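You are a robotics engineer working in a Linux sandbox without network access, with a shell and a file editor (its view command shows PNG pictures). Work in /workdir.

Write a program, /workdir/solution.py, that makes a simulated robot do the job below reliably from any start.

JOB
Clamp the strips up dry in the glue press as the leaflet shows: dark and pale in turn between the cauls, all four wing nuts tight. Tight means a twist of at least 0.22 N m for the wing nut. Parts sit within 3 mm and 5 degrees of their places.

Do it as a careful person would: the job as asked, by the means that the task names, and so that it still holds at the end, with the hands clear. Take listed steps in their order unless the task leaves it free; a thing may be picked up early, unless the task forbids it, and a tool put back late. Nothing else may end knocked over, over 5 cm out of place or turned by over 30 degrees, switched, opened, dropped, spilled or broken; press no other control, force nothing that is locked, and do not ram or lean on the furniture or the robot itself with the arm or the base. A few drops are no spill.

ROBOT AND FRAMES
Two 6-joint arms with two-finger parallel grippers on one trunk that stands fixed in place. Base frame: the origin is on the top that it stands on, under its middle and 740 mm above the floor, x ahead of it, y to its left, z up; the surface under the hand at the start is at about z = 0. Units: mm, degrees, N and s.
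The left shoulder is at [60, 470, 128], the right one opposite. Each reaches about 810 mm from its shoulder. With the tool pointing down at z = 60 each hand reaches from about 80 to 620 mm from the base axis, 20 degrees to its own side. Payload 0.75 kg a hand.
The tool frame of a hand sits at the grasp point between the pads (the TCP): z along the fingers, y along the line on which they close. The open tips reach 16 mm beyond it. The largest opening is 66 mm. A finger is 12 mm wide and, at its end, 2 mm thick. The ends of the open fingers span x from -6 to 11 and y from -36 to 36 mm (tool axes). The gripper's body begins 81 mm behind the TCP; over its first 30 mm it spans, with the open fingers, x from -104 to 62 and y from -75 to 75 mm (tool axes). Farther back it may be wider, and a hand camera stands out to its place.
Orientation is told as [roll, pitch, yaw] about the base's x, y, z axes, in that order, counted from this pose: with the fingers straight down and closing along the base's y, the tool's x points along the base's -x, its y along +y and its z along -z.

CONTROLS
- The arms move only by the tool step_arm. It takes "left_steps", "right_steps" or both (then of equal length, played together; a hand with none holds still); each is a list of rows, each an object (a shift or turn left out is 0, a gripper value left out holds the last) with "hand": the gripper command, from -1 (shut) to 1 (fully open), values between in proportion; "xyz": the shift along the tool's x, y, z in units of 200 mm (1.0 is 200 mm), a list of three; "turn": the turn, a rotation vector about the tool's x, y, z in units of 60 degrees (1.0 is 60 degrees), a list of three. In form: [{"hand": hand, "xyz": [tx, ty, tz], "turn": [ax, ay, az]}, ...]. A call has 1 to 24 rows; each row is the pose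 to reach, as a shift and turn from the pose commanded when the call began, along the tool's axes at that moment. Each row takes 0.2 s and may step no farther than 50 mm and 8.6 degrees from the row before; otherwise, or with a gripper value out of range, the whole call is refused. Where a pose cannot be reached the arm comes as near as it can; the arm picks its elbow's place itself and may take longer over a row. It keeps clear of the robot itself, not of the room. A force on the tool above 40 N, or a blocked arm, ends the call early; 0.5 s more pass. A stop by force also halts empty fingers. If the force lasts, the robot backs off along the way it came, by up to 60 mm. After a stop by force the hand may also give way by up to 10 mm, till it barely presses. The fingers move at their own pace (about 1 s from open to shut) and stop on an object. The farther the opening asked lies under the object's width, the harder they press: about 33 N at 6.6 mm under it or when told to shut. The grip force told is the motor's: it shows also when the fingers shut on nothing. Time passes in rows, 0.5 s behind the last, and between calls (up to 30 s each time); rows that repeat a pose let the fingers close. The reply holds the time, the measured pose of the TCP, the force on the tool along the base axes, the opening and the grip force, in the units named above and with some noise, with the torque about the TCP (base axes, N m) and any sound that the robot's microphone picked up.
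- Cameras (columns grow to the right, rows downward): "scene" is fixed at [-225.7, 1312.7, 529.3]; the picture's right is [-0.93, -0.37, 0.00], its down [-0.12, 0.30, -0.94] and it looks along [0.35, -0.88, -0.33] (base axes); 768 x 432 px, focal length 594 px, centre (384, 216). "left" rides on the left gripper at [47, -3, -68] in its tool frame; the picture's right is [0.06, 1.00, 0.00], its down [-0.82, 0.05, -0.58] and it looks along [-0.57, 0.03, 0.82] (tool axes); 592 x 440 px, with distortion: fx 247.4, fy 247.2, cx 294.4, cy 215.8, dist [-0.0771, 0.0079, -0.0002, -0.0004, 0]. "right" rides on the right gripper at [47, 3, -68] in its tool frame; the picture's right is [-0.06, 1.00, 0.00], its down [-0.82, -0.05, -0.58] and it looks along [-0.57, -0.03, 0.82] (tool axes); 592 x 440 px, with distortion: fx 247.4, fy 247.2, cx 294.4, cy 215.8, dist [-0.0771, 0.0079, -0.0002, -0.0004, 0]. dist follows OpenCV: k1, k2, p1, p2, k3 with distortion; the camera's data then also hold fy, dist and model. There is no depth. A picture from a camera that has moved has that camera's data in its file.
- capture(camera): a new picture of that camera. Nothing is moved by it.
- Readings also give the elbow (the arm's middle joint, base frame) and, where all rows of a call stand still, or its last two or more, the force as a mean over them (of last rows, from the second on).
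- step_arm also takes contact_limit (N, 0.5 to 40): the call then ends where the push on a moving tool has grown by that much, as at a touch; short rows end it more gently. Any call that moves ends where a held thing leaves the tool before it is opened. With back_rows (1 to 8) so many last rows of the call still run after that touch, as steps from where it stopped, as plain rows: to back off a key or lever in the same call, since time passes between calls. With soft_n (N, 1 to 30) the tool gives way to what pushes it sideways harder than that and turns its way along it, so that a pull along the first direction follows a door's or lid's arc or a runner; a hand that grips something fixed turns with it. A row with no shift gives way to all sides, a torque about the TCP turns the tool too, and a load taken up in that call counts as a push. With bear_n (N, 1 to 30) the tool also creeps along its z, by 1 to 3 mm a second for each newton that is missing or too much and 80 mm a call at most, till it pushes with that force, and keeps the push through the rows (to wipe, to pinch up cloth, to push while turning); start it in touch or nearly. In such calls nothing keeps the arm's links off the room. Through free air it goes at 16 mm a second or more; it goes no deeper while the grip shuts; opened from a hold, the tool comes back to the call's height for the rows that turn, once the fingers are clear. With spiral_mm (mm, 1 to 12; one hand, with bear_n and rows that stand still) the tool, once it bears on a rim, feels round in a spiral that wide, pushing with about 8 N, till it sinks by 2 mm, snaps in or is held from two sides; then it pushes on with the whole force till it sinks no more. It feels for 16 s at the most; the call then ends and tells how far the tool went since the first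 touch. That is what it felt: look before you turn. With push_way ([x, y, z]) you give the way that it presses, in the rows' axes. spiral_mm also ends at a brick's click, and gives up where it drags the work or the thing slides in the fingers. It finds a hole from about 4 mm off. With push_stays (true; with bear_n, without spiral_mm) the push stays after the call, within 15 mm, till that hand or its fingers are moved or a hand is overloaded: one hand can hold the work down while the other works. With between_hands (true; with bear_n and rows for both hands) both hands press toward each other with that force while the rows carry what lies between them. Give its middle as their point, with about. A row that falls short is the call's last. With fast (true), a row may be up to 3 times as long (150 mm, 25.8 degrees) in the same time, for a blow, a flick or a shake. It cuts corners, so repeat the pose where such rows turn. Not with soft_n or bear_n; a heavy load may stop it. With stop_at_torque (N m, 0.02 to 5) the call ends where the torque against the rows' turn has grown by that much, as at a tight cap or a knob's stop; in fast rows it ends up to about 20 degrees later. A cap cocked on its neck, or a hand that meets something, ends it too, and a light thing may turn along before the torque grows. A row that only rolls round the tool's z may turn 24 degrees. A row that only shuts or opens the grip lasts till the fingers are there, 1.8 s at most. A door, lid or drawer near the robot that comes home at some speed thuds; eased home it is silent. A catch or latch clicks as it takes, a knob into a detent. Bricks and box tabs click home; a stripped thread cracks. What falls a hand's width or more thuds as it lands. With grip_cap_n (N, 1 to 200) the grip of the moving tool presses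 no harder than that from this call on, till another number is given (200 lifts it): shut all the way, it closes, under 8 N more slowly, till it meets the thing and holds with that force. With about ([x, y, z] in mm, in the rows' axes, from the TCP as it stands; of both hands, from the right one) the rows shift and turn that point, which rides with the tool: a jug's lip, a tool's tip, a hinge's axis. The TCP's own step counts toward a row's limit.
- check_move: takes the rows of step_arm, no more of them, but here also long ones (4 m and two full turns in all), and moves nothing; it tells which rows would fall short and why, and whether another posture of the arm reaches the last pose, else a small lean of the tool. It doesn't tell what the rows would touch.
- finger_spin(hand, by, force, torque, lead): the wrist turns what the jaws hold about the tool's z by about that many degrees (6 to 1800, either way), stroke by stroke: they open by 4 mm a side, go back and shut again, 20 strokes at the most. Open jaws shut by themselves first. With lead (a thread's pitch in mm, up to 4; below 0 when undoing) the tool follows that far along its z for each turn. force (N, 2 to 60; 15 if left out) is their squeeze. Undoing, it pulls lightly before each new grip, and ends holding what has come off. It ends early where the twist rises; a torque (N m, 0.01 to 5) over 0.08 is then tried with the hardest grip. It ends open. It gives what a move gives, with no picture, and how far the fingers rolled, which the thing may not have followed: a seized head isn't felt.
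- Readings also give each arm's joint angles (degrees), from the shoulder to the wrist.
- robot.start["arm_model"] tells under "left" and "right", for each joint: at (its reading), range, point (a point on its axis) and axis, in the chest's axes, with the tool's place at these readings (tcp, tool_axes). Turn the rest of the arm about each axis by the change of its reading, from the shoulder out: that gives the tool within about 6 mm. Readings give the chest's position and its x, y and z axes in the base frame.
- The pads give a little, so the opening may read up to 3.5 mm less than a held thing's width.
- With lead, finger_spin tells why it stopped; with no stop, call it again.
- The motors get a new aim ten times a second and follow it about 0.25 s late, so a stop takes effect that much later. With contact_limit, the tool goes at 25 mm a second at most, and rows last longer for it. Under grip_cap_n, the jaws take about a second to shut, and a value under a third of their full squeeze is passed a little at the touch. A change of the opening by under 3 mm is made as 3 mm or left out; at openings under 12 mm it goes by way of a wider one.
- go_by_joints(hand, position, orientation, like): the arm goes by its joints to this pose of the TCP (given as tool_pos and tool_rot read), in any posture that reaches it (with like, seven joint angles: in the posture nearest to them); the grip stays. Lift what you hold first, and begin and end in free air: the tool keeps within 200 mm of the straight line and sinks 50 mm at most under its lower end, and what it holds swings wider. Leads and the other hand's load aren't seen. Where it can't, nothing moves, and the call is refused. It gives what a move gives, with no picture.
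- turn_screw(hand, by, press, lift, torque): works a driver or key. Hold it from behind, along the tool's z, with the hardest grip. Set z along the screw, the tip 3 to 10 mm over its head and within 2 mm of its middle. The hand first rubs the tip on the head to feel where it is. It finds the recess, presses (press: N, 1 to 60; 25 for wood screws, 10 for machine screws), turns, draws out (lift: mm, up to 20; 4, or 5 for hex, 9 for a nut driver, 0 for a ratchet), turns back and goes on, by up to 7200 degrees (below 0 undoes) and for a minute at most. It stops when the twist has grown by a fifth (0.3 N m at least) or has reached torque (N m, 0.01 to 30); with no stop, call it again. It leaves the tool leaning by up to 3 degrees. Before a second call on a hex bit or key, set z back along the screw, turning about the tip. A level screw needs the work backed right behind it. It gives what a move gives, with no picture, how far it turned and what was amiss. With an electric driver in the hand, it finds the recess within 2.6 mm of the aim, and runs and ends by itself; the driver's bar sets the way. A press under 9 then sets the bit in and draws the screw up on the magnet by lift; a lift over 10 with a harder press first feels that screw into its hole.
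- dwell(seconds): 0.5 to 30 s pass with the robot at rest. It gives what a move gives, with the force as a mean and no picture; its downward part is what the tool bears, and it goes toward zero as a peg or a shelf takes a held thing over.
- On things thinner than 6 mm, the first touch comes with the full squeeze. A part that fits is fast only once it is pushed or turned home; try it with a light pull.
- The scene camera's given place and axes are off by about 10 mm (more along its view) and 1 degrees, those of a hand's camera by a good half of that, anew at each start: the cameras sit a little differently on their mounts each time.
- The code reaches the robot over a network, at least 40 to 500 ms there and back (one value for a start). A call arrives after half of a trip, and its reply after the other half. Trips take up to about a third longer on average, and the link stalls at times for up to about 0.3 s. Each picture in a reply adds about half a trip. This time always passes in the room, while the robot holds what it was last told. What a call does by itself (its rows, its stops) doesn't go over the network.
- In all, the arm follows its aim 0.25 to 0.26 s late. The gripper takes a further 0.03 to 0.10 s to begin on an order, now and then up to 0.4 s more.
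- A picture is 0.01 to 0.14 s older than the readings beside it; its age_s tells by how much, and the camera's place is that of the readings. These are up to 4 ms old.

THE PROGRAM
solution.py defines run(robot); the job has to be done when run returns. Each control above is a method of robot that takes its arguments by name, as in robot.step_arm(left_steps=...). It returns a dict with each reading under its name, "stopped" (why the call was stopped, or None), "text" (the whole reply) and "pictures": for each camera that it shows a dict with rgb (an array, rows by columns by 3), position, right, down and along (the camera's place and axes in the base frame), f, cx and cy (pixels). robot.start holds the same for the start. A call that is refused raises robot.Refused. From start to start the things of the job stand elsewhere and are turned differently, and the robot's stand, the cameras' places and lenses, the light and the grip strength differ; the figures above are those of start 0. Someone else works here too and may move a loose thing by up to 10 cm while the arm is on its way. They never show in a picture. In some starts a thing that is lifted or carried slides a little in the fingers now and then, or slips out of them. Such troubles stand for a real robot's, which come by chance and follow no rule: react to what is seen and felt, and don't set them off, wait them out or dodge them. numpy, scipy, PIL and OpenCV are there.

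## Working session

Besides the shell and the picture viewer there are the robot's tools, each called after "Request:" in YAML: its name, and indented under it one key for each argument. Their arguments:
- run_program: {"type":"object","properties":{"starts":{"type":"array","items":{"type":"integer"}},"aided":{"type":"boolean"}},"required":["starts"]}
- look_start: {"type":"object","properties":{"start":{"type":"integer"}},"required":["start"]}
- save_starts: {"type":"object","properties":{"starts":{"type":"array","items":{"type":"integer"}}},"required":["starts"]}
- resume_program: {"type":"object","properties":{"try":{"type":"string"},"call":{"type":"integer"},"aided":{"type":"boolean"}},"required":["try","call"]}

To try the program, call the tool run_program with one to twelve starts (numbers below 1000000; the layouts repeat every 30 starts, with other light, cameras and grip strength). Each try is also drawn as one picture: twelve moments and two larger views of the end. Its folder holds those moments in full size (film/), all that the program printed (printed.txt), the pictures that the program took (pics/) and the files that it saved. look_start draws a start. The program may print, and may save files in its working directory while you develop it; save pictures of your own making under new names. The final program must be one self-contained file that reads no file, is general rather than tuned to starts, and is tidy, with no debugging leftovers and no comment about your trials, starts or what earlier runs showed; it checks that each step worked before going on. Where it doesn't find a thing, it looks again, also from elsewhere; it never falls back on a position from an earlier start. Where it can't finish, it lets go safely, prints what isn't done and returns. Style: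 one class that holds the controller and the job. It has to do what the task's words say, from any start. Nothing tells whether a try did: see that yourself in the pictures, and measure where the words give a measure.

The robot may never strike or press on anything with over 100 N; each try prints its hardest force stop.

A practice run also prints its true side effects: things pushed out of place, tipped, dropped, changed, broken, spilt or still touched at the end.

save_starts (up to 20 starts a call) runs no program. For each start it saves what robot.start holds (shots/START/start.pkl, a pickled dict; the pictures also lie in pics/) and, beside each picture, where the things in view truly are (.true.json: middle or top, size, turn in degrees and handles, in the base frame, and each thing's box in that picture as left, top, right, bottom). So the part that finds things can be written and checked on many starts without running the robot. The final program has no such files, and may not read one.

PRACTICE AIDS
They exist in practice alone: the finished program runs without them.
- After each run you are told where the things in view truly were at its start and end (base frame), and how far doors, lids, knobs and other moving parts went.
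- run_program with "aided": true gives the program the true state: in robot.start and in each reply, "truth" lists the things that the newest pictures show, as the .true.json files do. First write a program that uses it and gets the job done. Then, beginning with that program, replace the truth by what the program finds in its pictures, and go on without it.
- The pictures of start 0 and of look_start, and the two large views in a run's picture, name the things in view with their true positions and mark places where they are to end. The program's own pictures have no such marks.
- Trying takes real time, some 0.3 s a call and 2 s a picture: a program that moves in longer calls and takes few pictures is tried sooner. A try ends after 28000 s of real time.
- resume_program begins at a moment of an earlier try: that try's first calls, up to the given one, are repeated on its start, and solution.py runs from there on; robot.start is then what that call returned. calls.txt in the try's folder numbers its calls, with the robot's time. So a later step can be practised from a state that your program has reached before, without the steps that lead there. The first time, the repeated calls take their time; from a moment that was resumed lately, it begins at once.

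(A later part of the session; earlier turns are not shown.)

```bash
cd /workdir; cat src/p1_geometry* src/p2_shapes* src/p3_state*
```

```text
"""Clamp dark and pale strips up dry in the glue press.

The arms read their own place poorly, so the hand cameras do the measuring: the
edges of known shapes are fitted to each picture, and one Kalman filter holds the
errors of both arms and the poses of all parts.  Lengths are in mm, angles in
degrees, poses are 4 x 4 matrices, and a twist is a shift followed by a turn.
"""
import contextlib
import itertools
import math
from types import SimpleNamespace

import cv2
import numpy as np
from scipy.ndimage import gaussian_filter1d
from scipy.spatial import ConvexHull
from scipy.spatial.transform import Rotation

RAD = math.pi / 180
UP = np.array([0.0, 0.0, 1.0])


class Trouble(Exception):
    """A step did not work; the message says which."""


class NoWay(Trouble):
    """A move could not be planned; nothing has moved."""


class Record(SimpleNamespace):
    """Plain data that is compared by identity."""

    __eq__, __ne__, __hash__ = object.__eq__, object.__ne__, object.__hash__


# ---------------------------------------------------------------- geometry

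def frame(position=(0, 0, 0), turn=(0, 0, 0)):
    pose = np.eye(4)
    pose[:3, :3] = cv2.Rodrigues(np.asarray(turn, float) * RAD)[0]
    pose[:3, 3] = position
    return pose


def turned(x=0, y=0, z=0):
    return frame(turn=(x, y, z))


def shifted(pose, shift):
    pose = pose.copy()
    pose[:3, 3] += shift
    return pose


def twisted(pose, twist, pivot):
    """The pose turned about a point and shifted, all in its parent's frame."""
    return frame(pivot + twist[:3], twist[3:]) @ shifted(pose, -pivot)


def inverse(pose):
    result = np.eye(4)
    result[:3, :3] = pose[:3, :3].T
    result[:3, 3] = -pose[:3, 3] @ pose[:3, :3]
    return result


def apply(pose, points):
    return np.asarray(points, float) @ pose[:3, :3].T + pose[:3, 3]


def turn_between(start, end):
    return Rotation.from_matrix(end[:3, :3] @ start[:3, :3].T).as_rotvec(degrees=True)


def blend(start, end, share):
    twist = np.r_[end[:3, 3] - start[:3, 3], turn_between(start, end)]
    return twisted(start, share * twist, start[:3, 3])


def size(vector):
    return float(np.linalg.norm(vector))


def unit(vector):
    return np.asarray(vector, float) / size(vector)


def heading(vector):
    return math.atan2(vector[1], vector[0]) / RAD


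def lean(pose):
    """How far the z axis of a pose is from the vertical."""
    return math.acos(min(1.0, abs(pose[2, 2]))) / RAD


def lever(axes, origin, centre):
    """Matrix that restates a twist about origin, along axes, as one about centre."""
    matrix = np.zeros((6, 6))
    matrix[:3, :3] = matrix[3:, 3:] = axes
    matrix[:3, 3:] = np.cross(axes.T, centre - origin).T * RAD
    return matrix


def project(view, points):
    """Pixels of base-frame points; those out of the lens's field go far outside."""
    local = apply(inverse(view.camera), points)
    depth = np.maximum(local[..., 2], 1.0)
    x, y = np.clip(local[..., 0] / depth, -3, 3), np.clip(local[..., 1] / depth, -3, 3)
    r = x * x + y * y
    k1, k2, p1, p2, k3 = view.distortion
    gain = 1 + r * (k1 + r * (k2 + r * k3))
    u = x * gain + 2 * p1 * x * y + p2 * (r + 2 * x * x)
    v = y * gain + 2 * p2 * x * y + p1 * (r + 2 * y * y)
    pixels = np.stack([u, v], -1) * view.focal + view.centre
    pixels[local[..., 2] < 10] = -1e3
    return pixels


def in_picture(view, pixels, border=5):
    return ((pixels > border) & (pixels < np.array(view.rgb.shape[1::-1]) - 1 - border)).all(-1)


def sample(image, pixels):
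    pixels = pixels.astype(np.float32)
    return cv2.remap(image, pixels[..., 0], pixels[..., 1], cv2.INTER_LINEAR,
                     borderMode=cv2.BORDER_REPLICATE)


# -------------------------------------------------------------------- arms

UPPER_ARM, FOREARM, HAND_LENGTH = (60.0, 0.0, 300.0), 300.0, 200.0
REACH = 603.0
JOINT_LOW = np.array([-120, -100, 12, -120, 12, -170])
JOINT_HIGH = np.array([120, 67, 170, 120, 122, 170])
TOOL_DOWN = turned(y=180)
FLANGE = frame((HAND_LENGTH, 0, 0), (0, 90, 0))
PINCH = np.array([4.0, 0.0, 12.0])
FINGERTIP = 15.5
OPEN = 66.0


def joint_frames(side, q):
    """Frames of the six joints and of the tool, seen from the shoulder."""
    links = [turned(z=-side * q[0]), turned(y=q[1]), frame(UPPER_ARM, (0, q[2] - 90, 0)),
             frame((FOREARM, 0, 0), (-side * q[3], 0, 0)), turned(y=q[4]),
             turned(x=-side * q[5]), FLANGE]
    return list(itertools.accumulate(links, np.matmul))


def joint_twists(side, frames, centre):
    """Twist about centre that one degree of each joint gives, one to a column."""
    axes = np.array([sign * pose[:3, axis] for pose, axis, sign in
                     zip(frames, (2, 1, 1, 0, 1, 0), (-side, 1, 1, -side, 1, -side))])
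    origins = np.array([pose[:3, 3] for pose in frames[:6]])
    return np.hstack([np.cross(axes, centre - origins) * RAD, axes]).T


def joint_angles(side, tool):
    """Elbow-up joint angles for a tool pose seen from the shoulder, and the stretch."""
    x, y, z = tool[:3, 3] - HAND_LENGTH * tool[:3, 2]
    upper, crank = size(UPPER_ARM), math.atan2(UPPER_ARM[0], UPPER_ARM[2])
    stretch = math.sqrt(x * x + y * y + z * z)
    bend = math.acos(max(-1, min(1, (stretch ** 2 - upper ** 2 - FOREARM ** 2) / (2 * upper * FOREARM))))
    swing = math.atan2(y, x)
    shoulder = (math.atan2(math.hypot(x, y), z) - crank
                - math.atan2(FOREARM * math.sin(bend), upper + FOREARM * math.cos(bend)))
    forearm = turned(z=swing / RAD) @ turned(y=(shoulder + bend + crank) / RAD - 90)
    wrist = forearm[:3, :3].T @ tool[:3, :3] @ FLANGE[:3, :3].T
    q = [-side * swing, shoulder, bend + crank, -side * math.atan2(wrist[1, 0], -wrist[2, 0]),
         math.acos(max(-1, min(1, wrist[0, 0]))), -side * math.atan2(wrist[0, 1], wrist[0, 2])]
    return np.array(q) / RAD, stretch


def joint_lag(side, q):
    """How far each joint sags under the arm's weight, and how far friction holds it back."""
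    frames = joint_frames(side, q)
    masses = ((frames[2][:3, 3], 0.8), (frames[3][:3, 3], 0.5), (apply(frames[6], (-15, 0, -110)), 0.9))
    torque = np.zeros(6)
    for (point, mass), carried_by in zip(masses, (2, 3, 6)):
        torque[:carried_by] -= joint_twists(side, frames, point)[2, :carried_by] / RAD * mass * 9.81e-3
    sag = torque * (0, 0.11, 0.2, 0.5, 0.6, 0)
    friction = np.abs(torque) * (0, 0.07, 0.1, 0, 0.1, 0) + (0.2, 0.06, 0.08, 0.13, 0.08, 0.3)
    return sag, friction


def hand_pose(position, facing=0, tilt=0):
    """Tool pose with the camera looking toward facing and the fingers tilted that way."""
    return frame(position, (0, 0, facing)) @ turned(y=-tilt) @ TOOL_DOWN


# ------------------------------------------------------------------ shapes
# An edge is a row of samples: point, tangent, the way to its darker side, weight.

def line(start, end, darker=(0, 0, 0), weight=1.0):
    start, end = np.array(start, float), np.array(end, float)
    length, tangent = size(end - start), unit(end - start)
    trim = min(1.5, length / 4)
    along = np.linspace(trim, length - trim, int(length) + 1)[:, None]
    return np.hstack([start + along * tangent, np.tile(np.r_[tangent, darker, weight], (len(along), 1))])


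def ring(centre, radius, darker=0, weight=1.0):
    """A level circle; darker is 1 for its outside, -1 for its inside, 0 if unknown."""
    angles = np.linspace(0, 2 * math.pi, int(radius * 8), endpoint=False)
    out = np.c_[np.cos(angles), np.sin(angles), 0 * angles]
    return np.c_[centre + radius * out, np.cross(UP, out), darker * out, np.full(len(out), weight)]


def outline(length, width, z):
    a, b = length / 2, width / 2
    return ([line((-a, s * b, z), (a, s * b, z), (0, s, 0)) for s in (1, -1)]
            + [line((s * a, -b, z), (s * a, b, z), (s, 0, 0), max(1, a / b / 2)) for s in (1, -1)])


def box(xs, ys, zs):
    return np.array(list(itertools.product(xs, ys, zs)), float)


def post(x, y, radius, zs):
    return np.array([(x + radius * math.cos(a), y + radius * math.sin(a), z)
                     for a in np.arange(12) * math.pi / 6 for z in zs])


def make_shape(solids, edges=(), rounds=(), spacing=5.0):
    """Convex solids given by their corners, sharp edges, and upright cones (x, y, r0, z0, r1, z1)."""
    hulls, cloud = [ConvexHull(corners) for corners in solids], []
    for hull in hulls:
        for a, b, c in hull.points[hull.simplices]:
            steps = np.linspace(0, 1, int(max(size(b - a), size(c - a), size(c - b)) / spacing) + 2)
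            s, t = (grid.reshape(-1, 1) for grid in np.meshgrid(steps, steps))
            cloud.append((a + s * (b - a) + t * (c - a))[(s + t)[:, 0] < 1.001])
    cloud, corners = np.vstack(cloud), np.vstack(solids)
    cloud = cloud[np.unique(np.round(cloud / (0.7 * spacing)), axis=0, return_index=True)[1]]
    centre = (corners.min(0) + corners.max(0)) / 2
    return Record(planes=[np.unique(np.round(hull.equations, 4), axis=0) for hull in hulls],
                  bounds=[(hull.min_bound, hull.max_bound) for hull in hulls],
                  corners=corners, cloud=np.vstack([cloud, corners]), centre=centre,
                  radius=np.linalg.norm(corners - centre, axis=1).max(),
                  edges=np.vstack([np.zeros((0, 10)), *edges]), rounds=rounds)


def resting(shape, attitude, yaws):
    """Poses in which a shape rests on the table with its middle over the origin."""
    pose = shifted(attitude, -apply(attitude, shape.centre))
    return [turned(z=yaw) @ shifted(pose, -apply(pose, shape.corners)[:, 2].min() * UP) for yaw in yaws]


def propped(shape, attitudes, step):
    """Poses in which a fallen shape has its foot on the table and leans on something else."""
    return [pose for attitude in attitudes for pose in resting(shape, attitude, range(0, 360, step))]


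# Besides its solids and edges, a part has keys (the points that must meet their places), rests and props
# (its usual and its odd poses), a face (points that show its colour) and holds (point, facings, width).

def plank_shape(length, width, thickness, hole_at, hole):
    half = thickness / 2
    holes = [ring((s * hole_at, 0, half), hole, -1, 3) for s in (1, -1)]
    shape = make_shape([box((-length / 2, length / 2), (-width / 2, width / 2), (-half, half))],
                       outline(length, width, half) + holes)
    shape.width, shape.thickness = width, thickness
    shape.keys = np.array([(hole_at, 0, -half), (-hole_at, 0, -half)])
    shape.rests = resting(shape, np.eye(4), range(0, 180, 3))
    shape.props = propped(shape, [turned(y=pitch) @ turned(x=roll) for pitch, roll in
                                  ((9, 0), (18, 0), (28, 0), (40, 0), (0, 25), (11, 22), (11, -22))], 4)
    shape.holds = [((share * length, 0, 0), (0, 180), width) for share in (0, -0.2, 0.2, -0.35, 0.35)]
    shape.face = box(np.linspace(-0.3, 0.3, 13) * length, np.linspace(-0.3, 0.3, 5) * width, [half])
    return shape


def nut_shape():
    wing = [(8, 11), (14.5, 22.5), (19.5, 23), (23, 19.5), (23, 11.5), (12, 3), (9, 2.5)]
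    solids = [post(0, 0, 9, (0, 11))]
    edges = [ring((0, 0, z), radius, darker) for z in (0, 11) for radius, darker in ((9, 0), (4, -1))]
    for s in (1, -1):
        solids.append(np.array([(s * r, y, z) for r, z in wing for y in (2, -2)]))
        edges += [line((s * a[0], y, a[1]), (s * b[0], y, b[1])) for y in (2, -2) for a, b in zip(wing, wing[1:])]
    shape = make_shape(solids, edges, [(0, 0, 9, 0, 9, 11)], 3.0)
    shape.keys = np.zeros((1, 3))
    shape.rests = resting(shape, np.eye(4), range(0, 180, 10))
    for tipped, rolled in ((90, 0), (90, 19), (90, -19), (120, 0)):
        shape.rests += resting(shape, turned(x=tipped) @ turned(z=rolled), range(0, 360, 12))
    shape.props = propped(shape, [turned(x=tipped) @ turned(z=rolled) for tipped in (35, 65, 115, 155)
                                  for rolled in (0, 45, 90, 135)], 20)
    shape.holds = ([((0, 0, 15.5), (90, 270), 46), ((0, 0, 5.5), (-30, 0, 30, 150, 180, 210), 18)]
                   + [((x, 0, 15), (0, 180), 4) for x in (-17, 17)])
    shape.face = np.vstack([post(0, 0, 6.5, [5.5]), box((-19, -15, 15, 19), [0], (12, 16))])
    return shape


def pin_shape():
    ends = np.vstack([post(0, 0, 3.4, (-51, 51)), post(0, 0, 5, (-45, 45))])
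    shape = make_shape([ends], [ring((0, 0, -51), 3.5, 1, 3), ring((0, 0, 51), 3.5)],
                       [(0, 0, 5, -44, 5, 44), (0, 0, 3.5, -51, 5, -45), (0, 0, 5, 45, 3.5, 51)], 3.0)
    shape.keys = np.array([(0, 0, -51.0), (0, 0, 51.0)])
    shape.rests = resting(shape, turned(y=90), range(0, 180, 3)) + resting(shape, np.eye(4), [0])
    shape.props = propped(shape, [turned(y=tipped) for tipped in (81, 71, 60, 48, 35, 20)], 5)
    shape.holds = [((0, 0, z), range(0, 360, 20), 10) for z in (0, -31, 31)]
    shape.face = box([0], [0], range(-30, 45, 4))
    return shape


def washer_shape():
    shape = make_shape([post(0, 0, 14, (-1.5, 1.5))],
                       [ring((0, 0, 1.5), 14, 1), ring((0, 0, 1.5), 4.3, -1, 2)], spacing=3.0)
    shape.keys = np.array([(0, 0, -1.5)])
    shape.rests = resting(shape, np.eye(4), [0])
    shape.props = propped(shape, [turned(y=tipped) for tipped in (20, 40, 60)], 30)
    shape.holds = [((0, 0, 0), range(0, 360, 15), 28)]
    shape.face = post(0, 0, 9, [1.5])
    return shape


def yawed(most, step):
    return [turned(z=yaw) for yaw in range(-most, most + 1, step)]


def finger_shape():
    """The finger on the tool's +y side, with the face of its tip at y = 0."""
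    tip, knuckle = box((-1.3, 8.5), (0, 1.8), [FINGERTIP]), box((-22.2, 20.2), (5.7, 26.2), [-42])
    return make_shape([np.vstack([tip, knuckle]), np.vstack([knuckle, box((-33, 33), (2, 28), (-58, -84))])])


PRESS_TOP, STUD_TOP, RACK_TOP, HOLE_DEPTH = 28.0, 141.5, 18.0, 22.0
PIN_TOP, STACK_TOP, BATTEN_TOP, WASHER_TOP = 108.5, 112.0, 128.0, 131.0
WING_SPAN, HUB, PITCH = 46.0, 18.0, 1.25
STUDS = [(x, y) for y in (64, -64) for x in (-42, 42)]
PIN_HOLES = [(0, 88), (0, -88)]
RACK_ROW = (93, 31, -31, -93)

PRESS = make_shape(
    [box((-62, 62), (-125, 125), (0, PRESS_TOP))] + [post(x, y, 4, (PRESS_TOP, STUD_TOP)) for x, y in STUDS],
    outline(124, 250, PRESS_TOP) + [ring((x, y, PRESS_TOP), 5.5, -1, 3) for x, y in PIN_HOLES]
    + [ring((x, y, PRESS_TOP), 4, -1, 3) for x in (48, -48) for y in (110, -110)],
    [(x, y, 4, PRESS_TOP + 3, 4, STUD_TOP - 2) for x, y in STUDS])
RACK = make_shape([box((-50, 50), (-160, 160), (0, RACK_TOP)), box((-33, -23), (-112, 112), (RACK_TOP, 26))],
                  outline(100, 320, RACK_TOP))
LEAFLET = make_shape(
    [np.vstack([box((0, 155), (-210, 210), (0, 6)), box((150, 155), (-210, 210), [266])])],
    [line((0, -210, 6), (0, 210, 6), (-1, 0, 0))]
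    + [line((0, s * 210, 6), (75, s * 210, 136), (0, s, 0), 2) for s in (1, -1)], spacing=8.0)
MAST = make_shape([post(0, 0, 60, (0, 60)), np.vstack([post(0, 0, 35, [60]), post(-100, 0, 35, [500])])],
                  spacing=10.0)
ARM_FOOT = make_shape([post(0, 0, 115, (0, 22)), post(0, 0, 75, (22, 170))], spacing=10.0)
< truncated lines 347-384 >
..._radius, low), (high_radius, high))
            edges.append(ring((x, y, z), radius))
    return edges


def crossing(planes, eye, points, grow):
    """Where sight lines (0 at the eye, 1 at the point) enter and leave a solid; inf if they miss."""
    slope = (points - eye) @ planes[:, :3].T
    at = (grow - planes[:, :3] @ eye - planes[:, 3]) / np.where(np.abs(slope) < 1e-9, 1e-9, slope)
    enter, leave = np.where(slope < 0, at, -1e9).max(1), np.where(slope >= 0, at, 1e9).min(1)
    hit = (enter < leave) & (leave > 0)
    return np.where(hit, enter, np.inf), np.where(hit, leave, np.inf)


def visible(eye, points, bodies):
    """Which points are neither hidden by a body nor seen close past its outline."""
    seen = np.ones(len(points), bool)
    lengths = np.linalg.norm(points - eye, axis=1)
    for pose, shape in bodies:
        offset = apply(pose, shape.centre) - eye
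        along = np.clip((points - eye) @ offset / lengths, 0, lengths)
        near = np.flatnonzero(seen & (offset @ offset - along * (2 * (points - eye) @ offset / lengths - along)
                                      < (shape.radius + 2) ** 2))
        local_eye, local = apply(inverse(pose), eye), apply(inverse(pose), points[near])
        for planes in shape.planes if len(near) else ():
            seen[near] &= (((1 - crossing(planes, local_eye, local, -0.3)[0]) * lengths[near] < 0.5)
                           & (crossing(planes, local_eye, local, 1.5)[1] > 1))
    return seen


def raised(shape, pose):
    """Whether this is a plank that is off the table, so that what lies round it may be brighter than itself."""
    return shape in (STRIP, CAUL, BATTEN) and pose[2, 3] > 12


def seen_from_above(shape, pose):
    """Points of a shape as seen from above, and what is expected of the layers of a view at them."""
    eye = apply(inverse(pose), 1000 * UP)
    edges = np.vstack([shape.edges, *limbs(shape.rounds, eye)])
    edges = edges[visible(eye, edges[:, :3], [(np.eye(4), shape)])]
    edges = edges[::max(1, len(edges) // 120)]
    edges[:, 6:9] *= (edges[:, 9:] > 2.5) | (not raised(shape, pose))
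    (tx, ty), darker = ((edges[:, k:k + 3] @ pose[:2, :3].T).T for k in (3, 6))
    either = ~edges[:, 6:9].any(1)
    wanted = np.c_[-darker.T, either * (ty * ty - tx * tx), either * -2 * tx * ty, 0 * tx]
    points, wanted = edges[:, :3], wanted * edges[:, 9:] / edges[:, 9].sum()
    if shape is PIN:
        # Any straight edge looks much like a pin, so its colour has to single it out.
        core = box([0], [0], range(-48, 49, 4))
        points, wanted = np.vstack([points, core]), np.vstack([0.4 * wanted, [np.eye(5)[4] / len(core)] * len(core)])
    return apply(pose, points), wanted


def gap_to(cloud, parts, most=30.0):
    """The least distance from a cloud of points to solids given as (pose, shape)."""
    gap = most
    for pose, shape in parts:
        offsets = cloud - apply(pose, shape.centre)
        local = apply(inverse(pose), cloud[np.einsum("ij,ij->i", offsets, offsets) < (shape.radius + most) ** 2])
        for planes, (low, high) in zip(shape.planes, shape.bounds):
            margin = max(gap, 0)
            near = local[((local > low - margin) & (local < high + margin)).all(1)]
            if len(near):
                gap = min(gap, (near @ planes[:, :3].T + planes[:, 3]).max(1).min())
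    return gap


# --------------------------------------------------------------------- job
# Spreads are standard deviations of a twist.

SLACK = np.array([0.4, 0.4, 0.4, 0.08, 0.08, 0.08])
GRAIN = np.array([0.06, 0.06, 0.06, 0.03, 0.03, 0.03])
LOOSE = (2, 2, 3, 7, 7, 4)
SLIPS = ((1.5, 0.3, 1.5, 1, 3, 1), (6, 0.5, 6, 2, 15, 2))
FAINT, SEEN, FAIR, SURE = 0.32, 0.45, 0.5, 0.62
HOVER, ASLANT = 45.0, 35.0
TIGHT, TWIST_PER_DEGREE = 0.36, 0.08
WHOLE_TABLE = (340, 0), (300, 680)
SMALL_PARTS = {PIN: "guide pin", WASHER: "washer", NUT: "wing nut"}
PLANKS = {"green caul": (CAUL, 2), "dark strip": (STRIP, 3), "pale strip": (STRIP, 3), "cross batten": (BATTEN, 2)}
LAYERS = ["green caul"] + ["dark strip", "pale strip"] * 3 + ["green caul"]


def flat(shift, turn):
    """Spread of a thing that lies on a known level."""
    return np.array([shift, shift, 0.1, 0.03, 0.03, turn])


def part_name(shape, colour):
    """What a thing of this shape and colour is; None if it is no part of the job."""
    red, green, blue = colour
    if shape in (WASHER, NUT):
        return SMALL_PARTS[shape] if red - blue < 0.3 * red else None
    if shape in (PIN, BATTEN):
        return SMALL_PARTS.get(shape, "cross batten") if red > blue + 15 else None
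    if green > red:
        return "green caul"
    return "dark strip" if red - green > 1.1 * (green - blue) else "pale strip"


def stand_in(shape, placed=False):
    """A thing that is still being looked for."""
    return Record(shape=shape, slot=True, holder=None, placed=placed)


def make_grip(point, facing, tilt, width, opening, cost=0.0, play=0.0, about=np.eye(4), depth=0.0):
    """A tool pose in a thing's frame that pinches point, so much deeper; play is how far it may be raised."""
    tool = about @ hand_pose((0, 0, 0), facing, tilt)
    return Record(tool=shifted(tool, point - apply(tool, PINCH - depth * UP)), width=width, opening=opening,
                  play=play, cost=cost)


def make_goal(pose, rise, spare=0.0, cost=0.0, final=True):
    """A place for a thing: it comes in from rise above it, and may be let go up to spare above it."""
    return Record(pose=pose, rise=rise, spare=spare, cost=cost, final=final)


def plank_grips(shape):
    return [make_grip((along, 0, low - shape.thickness / 2), facing, tilt, shape.width, shape.width + spare,
                      (tilt / 25) ** 2 + abs(along) / 15 + (11 - spare) / 4 + (low - 4) / 3, 6)
            for facing in (0, 180) for tilt in range(-30, 41, 5) for spare in (11, 6)
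            for along in (0, -18, 18, -40, 40) for low in (4, 12)[:1 + (shape is BATTEN)]]


def touch_grips(shape):
    """The fingertips on a plank's upper face, to slide it: spread along it, or shut."""
    top = shape.thickness / 2 + FINGERTIP - PINCH[2]
    return ([make_grip((0, 0, top), facing, tilt, 0, 40, (tilt / 25) ** 2)
             for facing in (90, 270) for tilt in range(-30, 41, 10)]
            + [make_grip((along, 0, top + 1), facing, tilt, 0, 4, 3 + (tilt / 25) ** 2 + abs(along) / 10)
               for facing in range(0, 360, 30) for tilt in (-30, 0, 20, 40) for along in (0, -25, 25)])


def pin_grips():
    """Near either end of a pin; with the fingers tilted back the camera would look along it."""
    return [make_grip((0, 0, end * 31), facing, tilt, 10, 26, (tilt / 30) ** 2 + 3 * (tilt < 0), 3.5,
                      turned(x=90 - 90 * end))
            for end in (1, -1) for facing in range(0, 360, 15) for tilt in (*range(-10, 41, 10), 55)]


def washer_grips():
    return [make_grip((0, 0, 0), facing, tilt, 28, 38, (tilt / 25) ** 2, 6.5)
            for facing in range(0, 360, 15) for tilt in range(0, 36, 5)]


def nut_grips():
    """Across the wing tips of a nut that stands."""
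    return [make_grip((0, 0, 14.5), facing, tilt, WING_SPAN, WING_SPAN + 11, ((tilt - 10) / 25) ** 2, depth=5)
            for facing in (90, 270) for tilt in range(-30, 51, 5)]


def lying_grips(about):
    """Across the wing tips of a nut that lies, or over the ends of its hub; about is level, with x along the hub."""
    rolled, _, tipped = about[:3, 2] / RAD
    return ([make_grip((0, 0, 15.5), facing, tilt, WING_SPAN, WING_SPAN + 11, (tilt / 45) ** 4 + (rolled / 4) ** 2,
                       8, about, 4) for facing in (0, 180) for tilt in range(-35, 56, 5)]
            + [make_grip(5.5 * UP + 7 * about[:3, 2], facing, tilt, 11, 19 + abs(tipped) / 3,
                         (tilt / 30) ** 2 + (tipped / 6) ** 2, 0, about)
               for facing in (90, 270) for tilt in range(-40, 51, 10)])


def spare_grips(shape):
    """Every way of taking a part at all, for one that lies awkwardly."""
    return [make_grip(point, facing, tilt, width, width + spare, (11 - spare) / 4 + size(point - shape.centre) / 20, 7)
            for point, facings, width in shape.holds for facing in facings for tilt in range(-180, 180, 12)
            for spare in (11, 6)]


class GluePress:
    """Controls both arms and does the job."""

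    def __init__(self, robot):
        self.robot = robot
        self.random = np.random.default_rng(0)
        self.cov = np.zeros((0, 0))
        self.blocks, self.things = [], []
        self.press = self.rack = None
        self.arms = [self.new_arm("left", 1), self.new_arm("right", -1)]

    # ------------------------------------------------------------ estimate

    def new_block(self, pose, spread, **more):
        """Six more unknowns for the filter: a pose in its parent's frame."""
        block = Record(slot=slice(len(self.cov), len(self.cov) + 6), **more)
        self.cov = np.pad(self.cov, (0, 6))
        self.blocks.append(block)
        self.assume(block, pose, spread)
        return block

    def assume(self, block, pose, spread, pivot=(0, 0, 0)):
        """Start a block afresh; its twists turn about the pivot, given in its own frame."""
        block.pose, block.pivot = pose, np.array(pivot, float)
        self.cov[block.slot] = self.cov[:, block.slot] = 0
        self.doubt(block, spread)

    def doubt(self, block, spread):
        self.cov[block.slot, block.slot] += np.diag(np.square(spread))

    def new_thing(self, name, shape, pose, spread):
        thing = self.new_block(pose, spread, name=name, shape=shape, holder=None, placed=False, lost=False,
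                               plan=None)
        self.things.append(thing)
        return thing

    def new_arm(self, name, side):
        start = self.robot.start
        read = self.read_tool(start, name)
        arm = Record(name=name, side=side, shoulder=frame((60, side * 470, 128)), offset=np.zeros(6),
                     width=start[name + "_width"], asked=OPEN, at_work=True, wall=588.0,
                     way=np.ones(6), trim=np.zeros((2, 6)), adrift=False, tried=[],
                     told_mount=inverse(read) @ self.read_camera(start["pictures"][name]))
        arm.q = self.read_joints(arm, read)
        arm.joints = self.new_block(None, np.zeros(6))
        arm.base, arm.mount = self.new_block(arm.shoulder, GRAIN), self.new_block(arm.told_mount, GRAIN)
        arm.slack = self.new_block(np.eye(4), SLACK)
        self.doubt_arm(arm)
        # The hand starts out commanded level, and sags below that.
        arm.command = self.read_joints(arm, hand_pose(read[:3, 3] + 7.8 * UP, start[name + "_tool_rot"][2]))
        return arm

    def doubt_arm(self, arm):
        self.assume(arm.joints, None, (1.5, 1.5, 1.5, 3, 3, 3))
        self.assume(arm.base, arm.base.pose, (5, 5, 4, 0.4, 0.4, 0))
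        self.assume(arm.mount, arm.mount.pose, (5, 5, 7, 0.5, 0.5, 0.5))

    @staticmethod
    def read_tool(reply, name):
        roll, pitch, yaw = reply[name + "_tool_rot"]
        return frame(reply[name + "_tool_pos"], (0, 0, yaw)) @ turned(y=pitch) @ turned(x=roll) @ TOOL_DOWN

    @staticmethod
    def read_camera(picture):
        axes = np.array([picture["right"], picture["down"], picture["along"]], float).T
        return frame(picture["position"], Rotation.from_matrix(axes).as_rotvec(degrees=True))

    @staticmethod
    def read_joints(arm, read):
        return joint_angles(arm.side, inverse(arm.shoulder) @ read)[0]

    def note_joints(self, arm, q):
        """Take new joint readings; what the arm model leaves unexplained fades with the way gone."""
        keep = math.exp(-np.abs(q - arm.q).max() / 15)
        arm.q, arm.slack.pose = q, blend(np.eye(4), arm.slack.pose, keep)
        self.cov[arm.slack.slot] *= keep
        self.cov[:, arm.slack.slot] *= keep
        self.doubt(arm.slack, SLACK * math.sqrt(1 - keep ** 2))

    @staticmethod
    def tool(arm, q=None):
        """Where the tool truly is at these joint readings."""
        q = arm.q if q is None else q
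        return arm.base.pose @ joint_frames(arm.side, q + arm.offset)[-1] @ arm.slack.pose

    def where(self, thing):
        return self.tool(thing.holder) @ thing.pose if thing.holder else thing.pose

    def held(self, arm):
        return next((thing for thing in self.things if thing.holder is arm), None)

    def influence(self, block, arm, centre):
        """How the filter's unknowns twist a block (riding on an arm, or not) about centre."""
        matrix, parent = np.zeros((6, len(self.cov))), np.eye(4)
        if arm:
            frames = [arm.base.pose @ pose for pose in joint_frames(arm.side, arm.q + arm.offset)]
            parent = frames[-1] @ arm.slack.pose
            matrix[:, arm.joints.slot] = joint_twists(arm.side, frames, centre)
            matrix[:, arm.base.slot] = lever(np.eye(3), arm.base.pose[:3, 3], centre)
            matrix[:, arm.slack.slot] = lever(frames[-1][:3, :3], parent[:3, 3], centre)
        if block.slot:
            matrix[:, block.slot] = lever(parent[:3, :3], apply(parent @ block.pose, block.pivot), centre)
        return matrix

    def trial(self, view, thing):
        """Fit a thing to the arm's present view, within what the filter allows."""
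        arm, pose = view.arm, self.where(thing)
        view.camera = self.tool(arm) @ arm.mount.pose
        pivot = apply(pose, thing.pivot)
        effect = self.influence(thing, thing.holder, pivot) - self.influence(arm.mount, arm, pivot)
        before = effect @ self.cov @ effect.T + np.diag(GRAIN ** 2)
        return Record(**vars(self.fit([view], thing, pose, pivot, before)), effect=effect, before=before)

    def learn(self, view, fit):
        gain = np.linalg.solve(fit.before, fit.effect @ self.cov).T
        change = gain @ fit.twist
        self.cov -= gain @ (fit.before - fit.cov) @ gain.T
        self.cov = (self.cov + self.cov.T) / 2
        for block in self.blocks:
            if block.pose is not None:
                block.pose = twisted(block.pose, change[block.slot], apply(block.pose, block.pivot))
        for arm in self.arms:
            arm.offset = arm.offset + change[arm.joints.slot]
        view.camera = self.tool(view.arm) @ view.arm.mount.pose

    def measure(self, view, thing, least=SEEN, shifts=()):
        """Learn from a thing in a view if it matches; it may have moved by one of the shifts (spreads)."""
        cov, options = self.cov, []
        for rank, spread in enumerate([np.zeros(6), *shifts]):
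            self.cov = cov.copy()
            self.doubt(thing, spread) if rank else None
            fit = self.trial(view, thing)
            share = min(1, (fit.count + 1) / (options[0][1].count + 1)) if rank else 1
            options.append((fit.match * share - 0.06 * rank, fit, self.cov))
        _, fit, self.cov = max(options, key=lambda option: option[0])
        if fit.match < least:
            self.cov = cov
            return None
        self.learn(view, fit)
        return fit
```

```bash
cd /workdir; cat src/p8_handle*
```

```text
    # ------------------------------------------------------------ handling

    def rest(self, thing, pose, shift=3.0, turn=3.0):
        """Expect a thing to rest at about this pose."""
        thing.holder, thing.lost = None, False
        if thing.shape is PIN and lean(pose) < 45:
            pose = pose if pose[2, 2] > 0 else pose @ turned(x=180)
            self.assume(thing, pose, (0.4, 0.4, 1, turn, turn, 0), (0, 0, -40))
        else:
            spread = (shift, shift, 0.3, 0.5, 0.5, 0 if thing.shape is WASHER else turn)
            self.assume(thing, pose, spread, thing.shape.centre)
        if thing.shape is NUT and lean(pose) > 45:
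            # A nut on its side rolls on its hub till a wing touches.
            roll = 15 * np.r_[9 * RAD * np.cross(pose[:3, 2], UP), pose[:3, 2]]
            self.cov[thing.slot, thing.slot] += np.outer(roll, roll)

    def free_around(self, cloud, shape, pose):
        """Clearance of a thing on the table from a cloud and the side walls."""
        return min(gap_to(cloud, [(pose, shape)], 45), self.wall_gap(apply(pose, shape.corners)))

    def table_goals(self, shape, attitudes):
        """Goals for a small part on the barest spot of each arm's side; attitudes are (pose, yaws, cost)."""
        cloud, goals = self.obstacles(), []
        for arm in self.arms:
            spots = [(350 + x, arm.side * (400 + y), 0) for x in range(-120, 121, 30) for y in range(-210, 121, 30)]
            spot = max(spots, key=lambda spot: self.free_around(cloud, shape, frame(spot))
                       - math.hypot(spot[0] - 350, abs(spot[1]) - 400) / 30)
            goals += [make_goal(shifted(pose, spot), 35, 0, cost, False)
                      for attitude, yaws, cost in attitudes for pose in resting(shape, attitude, yaws)]
        return goals

    def make_room(self, plank, grips, goals):
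        """Slide a plank, with the fingertips on its top, to where it can be taken; tell whether there is a way."""
        cloud, start, shifts = self.obstacles(but=plank), plank.pose, []
        least = min(self.free_around(cloud, plank.shape, start), 8) - 1
        for angle in range(0, 360, 30):
            for distance in range(15, 91, 15):
                shift = distance * turned(z=angle)[:3, 0]
                gap = self.free_around(cloud, plank.shape, shifted(start, shift))
                if gap < least:
                    break
                shifts.append((distance / 10 - gap / 3, shift))
        best, lowest = None, math.inf
        for cost, shift in sorted(shifts, key=lambda option: option[0]):
            plank.pose = shifted(start, shift)
            then = cost < lowest and self.plan(plank, grips, goals)
            plank.pose = start
            if then and then.gap > 3 and cost + then.cost < lowest:
                plan = self.plan(plank, touch_grips(plank.shape), [make_goal(shifted(start, shift), 30)])
                if plan:
                    best, lowest = plan, cost + then.cost
        if best and self.approach(best):
            self.slide(best)
        return bool(best)

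    def slide(self, plan):
        arm, plank = plan.arm, plan.thing
        tool, shift = shifted(plank.pose @ plan.grip, 4 * UP), plan.goal.pose[:3, 3] - plank.pose[:3, 3]
        self.glide(arm, tool, 8)
        path = self.straight(arm, tool, shifted(tool, shift), 6.5)
        commands = [arm.command] * 6 + [arm.command + q - arm.q for q in path + path[-1:]]
        self.send(arm, commands, bear_n=8, push_way=(-tool[2, :3]).tolist())
        arm.adrift = True
        self.rise(arm, HOVER)
        self.rest(plank, shifted(plank.pose, 0.7 * shift), 0.4 * size(shift), 6)
        if not self.measure(self.look(arm), plank):
            self.find_again(plank)

    def rise(self, arm, height):
        self.glide(arm, self.within_reach(arm, shifted(self.tool(arm), height * UP)), 12)

    def approach(self, plan):
        """Bring the open hand over a thing; tell whether the thing is still as planned."""
        thing, expected = plan.thing, plan.thing.pose
        self.travel(plan.arm, shifted(expected @ plan.grip, HOVER * UP), plan.opening)
        self.rest(thing, expected)
        if not self.measure(self.look(plan.arm), thing):
            self.find_again(thing)
            return False
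        return size(thing.pose[:3, 3] - expected[:3, 3]) < 5 and size(turn_between(expected, thing.pose)) < 6

    def choose(self, name, point, ways):
        """Plan for the thing of a name that is nearest to a point and can be taken; None after making room for one."""
        things = sorted((thing for thing in self.named(name) if not thing.placed), key=lambda thing: (
            not raised(thing.shape, thing.pose), size(thing.pose[:3, 3] - point) + 10 * lean(thing.pose)))
        tight = None
        for thing in things:
            plan = self.plan(thing, *ways(thing))
            if plan and (plan.gap > 2.5 or name not in PLANKS):
                return plan
            tight = tight or plan
        if name in PLANKS and any(self.make_room(thing, *ways(thing)) for thing in things):
            return None
        for thing in things:
            tight = tight or self.plan(thing, spare_grips(thing.shape),
                                       self.table_goals(thing.shape, [(thing.pose, range(0, 360, 30), 0)]))
        if tight is None:
            raise Trouble(f"there is no way to take a {name}")
        return tight

    def fetch(self, name, point, ways):
        """Pick up a thing of a name for its place at a point; ways(thing) gives the grips and the goals."""
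        for _ in range(10):
            plan = self.choose(name, point, ways)
            if plan and self.approach(plan):
                self.pick(plan)
                if plan.goal.final:
                    return plan
                self.put_down(plan)
        raise Trouble(f"the hand did not get a {name}")

    @staticmethod
    def pick_pose(plan):
        """The planned tool pose, shifted and turned about the vertical as its thing has been since."""
        planned, now = plan.origin @ plan.grip, plan.thing.pose @ plan.grip
        twist = np.r_[apply(now, PINCH) - apply(planned, PINCH), 0, 0, turn_between(planned, now)[2]]
        return twisted(planned, twist, apply(planned, PINCH))

    def pick(self, plan):
        arm, thing = plan.arm, plan.thing
        arm.tried += [self.joints_for(arm, pose @ plan.grip) for pose in (plan.origin, plan.goal.pose)]
        self.glide(arm, shifted(self.pick_pose(plan), 20 * UP), width=plan.opening)
        if not self.measure(self.look(arm), thing):
            thing.lost = True
            raise Trouble(f"the {thing.name} is not where it was")
        tool = self.pick_pose(plan)
        self.settle(arm, shifted(tool, 16 * UP), 1.2, tries=2)
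        self.glide(arm, shifted(tool, 3 * UP), 8)
        self.glide(arm, tool, 8)
        self.settle(arm, tool, 0.8, tries=3)
        if thing.shape is WASHER and thing.pose[2, 3] - self.level(tool[:3, 3]) < 4:
            # A washer that lies flat is only caught with the fingertips right down.
            self.glide(arm, shifted(tool, -2 * UP), 4, free=False)
        self.set_fingers(arm, 0)
        if not -4.5 < arm.width - plan.width < 2.5:
            self.set_fingers(arm, plan.opening)
            thing.lost = True
            raise Trouble(f"the fingers missed the {thing.name}")
        plan.origin, pose = thing.pose, inverse(self.tool(arm)) @ thing.pose
        thing.holder, thing.plan = arm, plan
        self.assume(thing, pose, (0.8, 1, 0.8, 1.5, 1.5, 1.5), apply(inverse(pose), PINCH))
        self.rise(arm, 35)
        self.check_hold(thing)

    def check_hold(self, thing):
        """Feel that a thing is still in the fingers, and see how it sits there unless it is hidden."""
        if thing.holder.width < thing.plan.width - 6:
            raise Trouble(f"the {thing.name} has slipped out of the fingers")
        view = self.look(thing.holder)
        if (len(self.marks(view, thing, self.where(thing), np.zeros(3)).points) > 25
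                and not self.measure(view, thing, FAINT, SLIPS)):
            raise Trouble(f"the {thing.name} is not seen in the fingers")

    def present(self, thing, pose, tolerance):
        """Bring a held thing exactly to a pose in free air."""
        tool = pose @ inverse(thing.pose)
        self.glide(thing.holder, tool, 10)
        self.settle(thing.holder, tool, tolerance, apply(thing.pose, thing.shape.keys))

    def lower(self, thing, pose, speed=6):
        self.glide(thing.holder, pose @ inverse(thing.pose), speed, free=False)

    def let_go(self, plan, pose, rise=25):
        self.set_fingers(plan.arm, plan.opening)
        self.rest(plan.thing, pose)
        self.rise(plan.arm, rise)

    def put_down(self, plan):
        """Set a held thing down on the table or the rack, and see how it has come to rest."""
        arm, thing, pose = plan.arm, plan.thing, plan.goal.pose
        tool, level = pose @ plan.grip, self.level(pose[:3, 3])
        self.travel(arm, shifted(tool, plan.goal.rise * UP))
        self.measure(self.look(arm), thing, FAINT, SLIPS)
        tool = shifted(tool, max(level - apply(tool @ thing.pose, thing.shape.corners)[:, 2].min(), -1.5) * UP)
        self.glide(arm, shifted(tool, 8 * UP), 10)
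        self.settle(arm, shifted(tool, 8 * UP), 1.5, tries=2)
        self.glide(arm, shifted(tool, -0.5 * UP), 5, free=False)
        self.set_fingers(arm, plan.opening)
        self.rest(thing, pose)
        if thing.shape is NUT and lean(pose) < 45:
            self.rest(thing, frame((*pose[:2, 3], level), (0, 0, heading(pose[:, 0]))), 4, 8)
        self.glide(arm, self.tool(arm) @ frame((0, 0, -22)), 6)
        self.rise(arm, 20)
        if not self.measure(self.look(arm), thing, FAIR):
            self.find_again(thing)

    def lay_aside(self, thing):
        """Empty the hand: a plank goes back to where it lay, or else onto the bare table like the small parts."""
        plan, cloud = thing.plan, self.obstacles()
        goals = [make_goal(plan.origin, HOVER, cost=-5, final=False)] * (thing.name in PLANKS)
        goals += self.table_goals(thing.shape, [(plan.origin, range(0, 360, 15), 0)])
        options = []
        for goal, (grip, cost) in itertools.product(goals, ((inverse(thing.pose), 0), (plan.grip, 20))):
            low, high = goal.pose @ grip, shifted(goal.pose @ grip, goal.rise * UP)
            cost += goal.cost + self.strain(plan.arm, low) + self.strain(plan.arm, high)
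            if cost < math.inf:
                gap = min(self.room(cloud, low, plan.opening), self.room(cloud, high, plan.opening, thing))
                options.append((cost + 10 * max(0, 1 - gap), goal, grip))
        if not options:
            raise NoWay(f"there is no place for the {thing.name}")
        _, plan.goal, plan.grip = min(options, key=lambda option: option[0])
        self.put_down(plan)

    def poke(self, thing, entry, enough):
        """Lower a held thing gently from just above its entry pose; tell whether it sinks far enough."""
        self.present(thing, shifted(entry, 3 * UP), 0.8)
        for push in np.arange(5, enough + 12, 3.3):
            self.lower(thing, shifted(entry, -push * UP), 4)
            self.check_hold(thing)
            sunk = apply(entry, thing.shape.keys) - apply(self.where(thing), thing.shape.keys)
            depth, centred = sunk[:, 2].min(), size(sunk[:, :2].mean(0)) < 3
            if depth > enough:
                return centred
            if push > 8 and (depth < push / 5 or not centred):
                break
        return False

    def thread(self, thing, entries, enough=3.3):
        """Start a held thing onto its posts or into its hole, and return the shift with which it went in.

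        entries() are its poses as it just meets them.  A long plank shows only its far end, at a glancing
        angle that makes it seem too far off, so it is aimed ahead, and by another amount if it catches.
        """
        arm, tool = thing.holder, thing.plan.goal.pose @ thing.plan.grip
        for ahead in (1.2, 1.2, 3.0, -0.6, 1.2, 4.0):
            shift = -ahead * unit(tool[:3, 0] * (1, 1, 0)) if thing.name in LAYERS else np.zeros(3)
            self.travel(arm, self.within_reach(arm, shifted(entries()[0], shift + 20 * UP) @ inverse(thing.pose)))
            self.check_hold(thing)
            self.present(thing, shifted(entries()[0], shift + 7 * UP), 1.5)
            self.check_hold(thing)
            if all(self.poke(thing, shifted(entry, shift), enough) for entry in entries()):
                return shift
            self.rise(arm, 20)
            if thing.name in LAYERS:
                with contextlib.suppress(NoWay):
                    self.inspect()
        raise Trouble(f"the {thing.name} does not go in")
```

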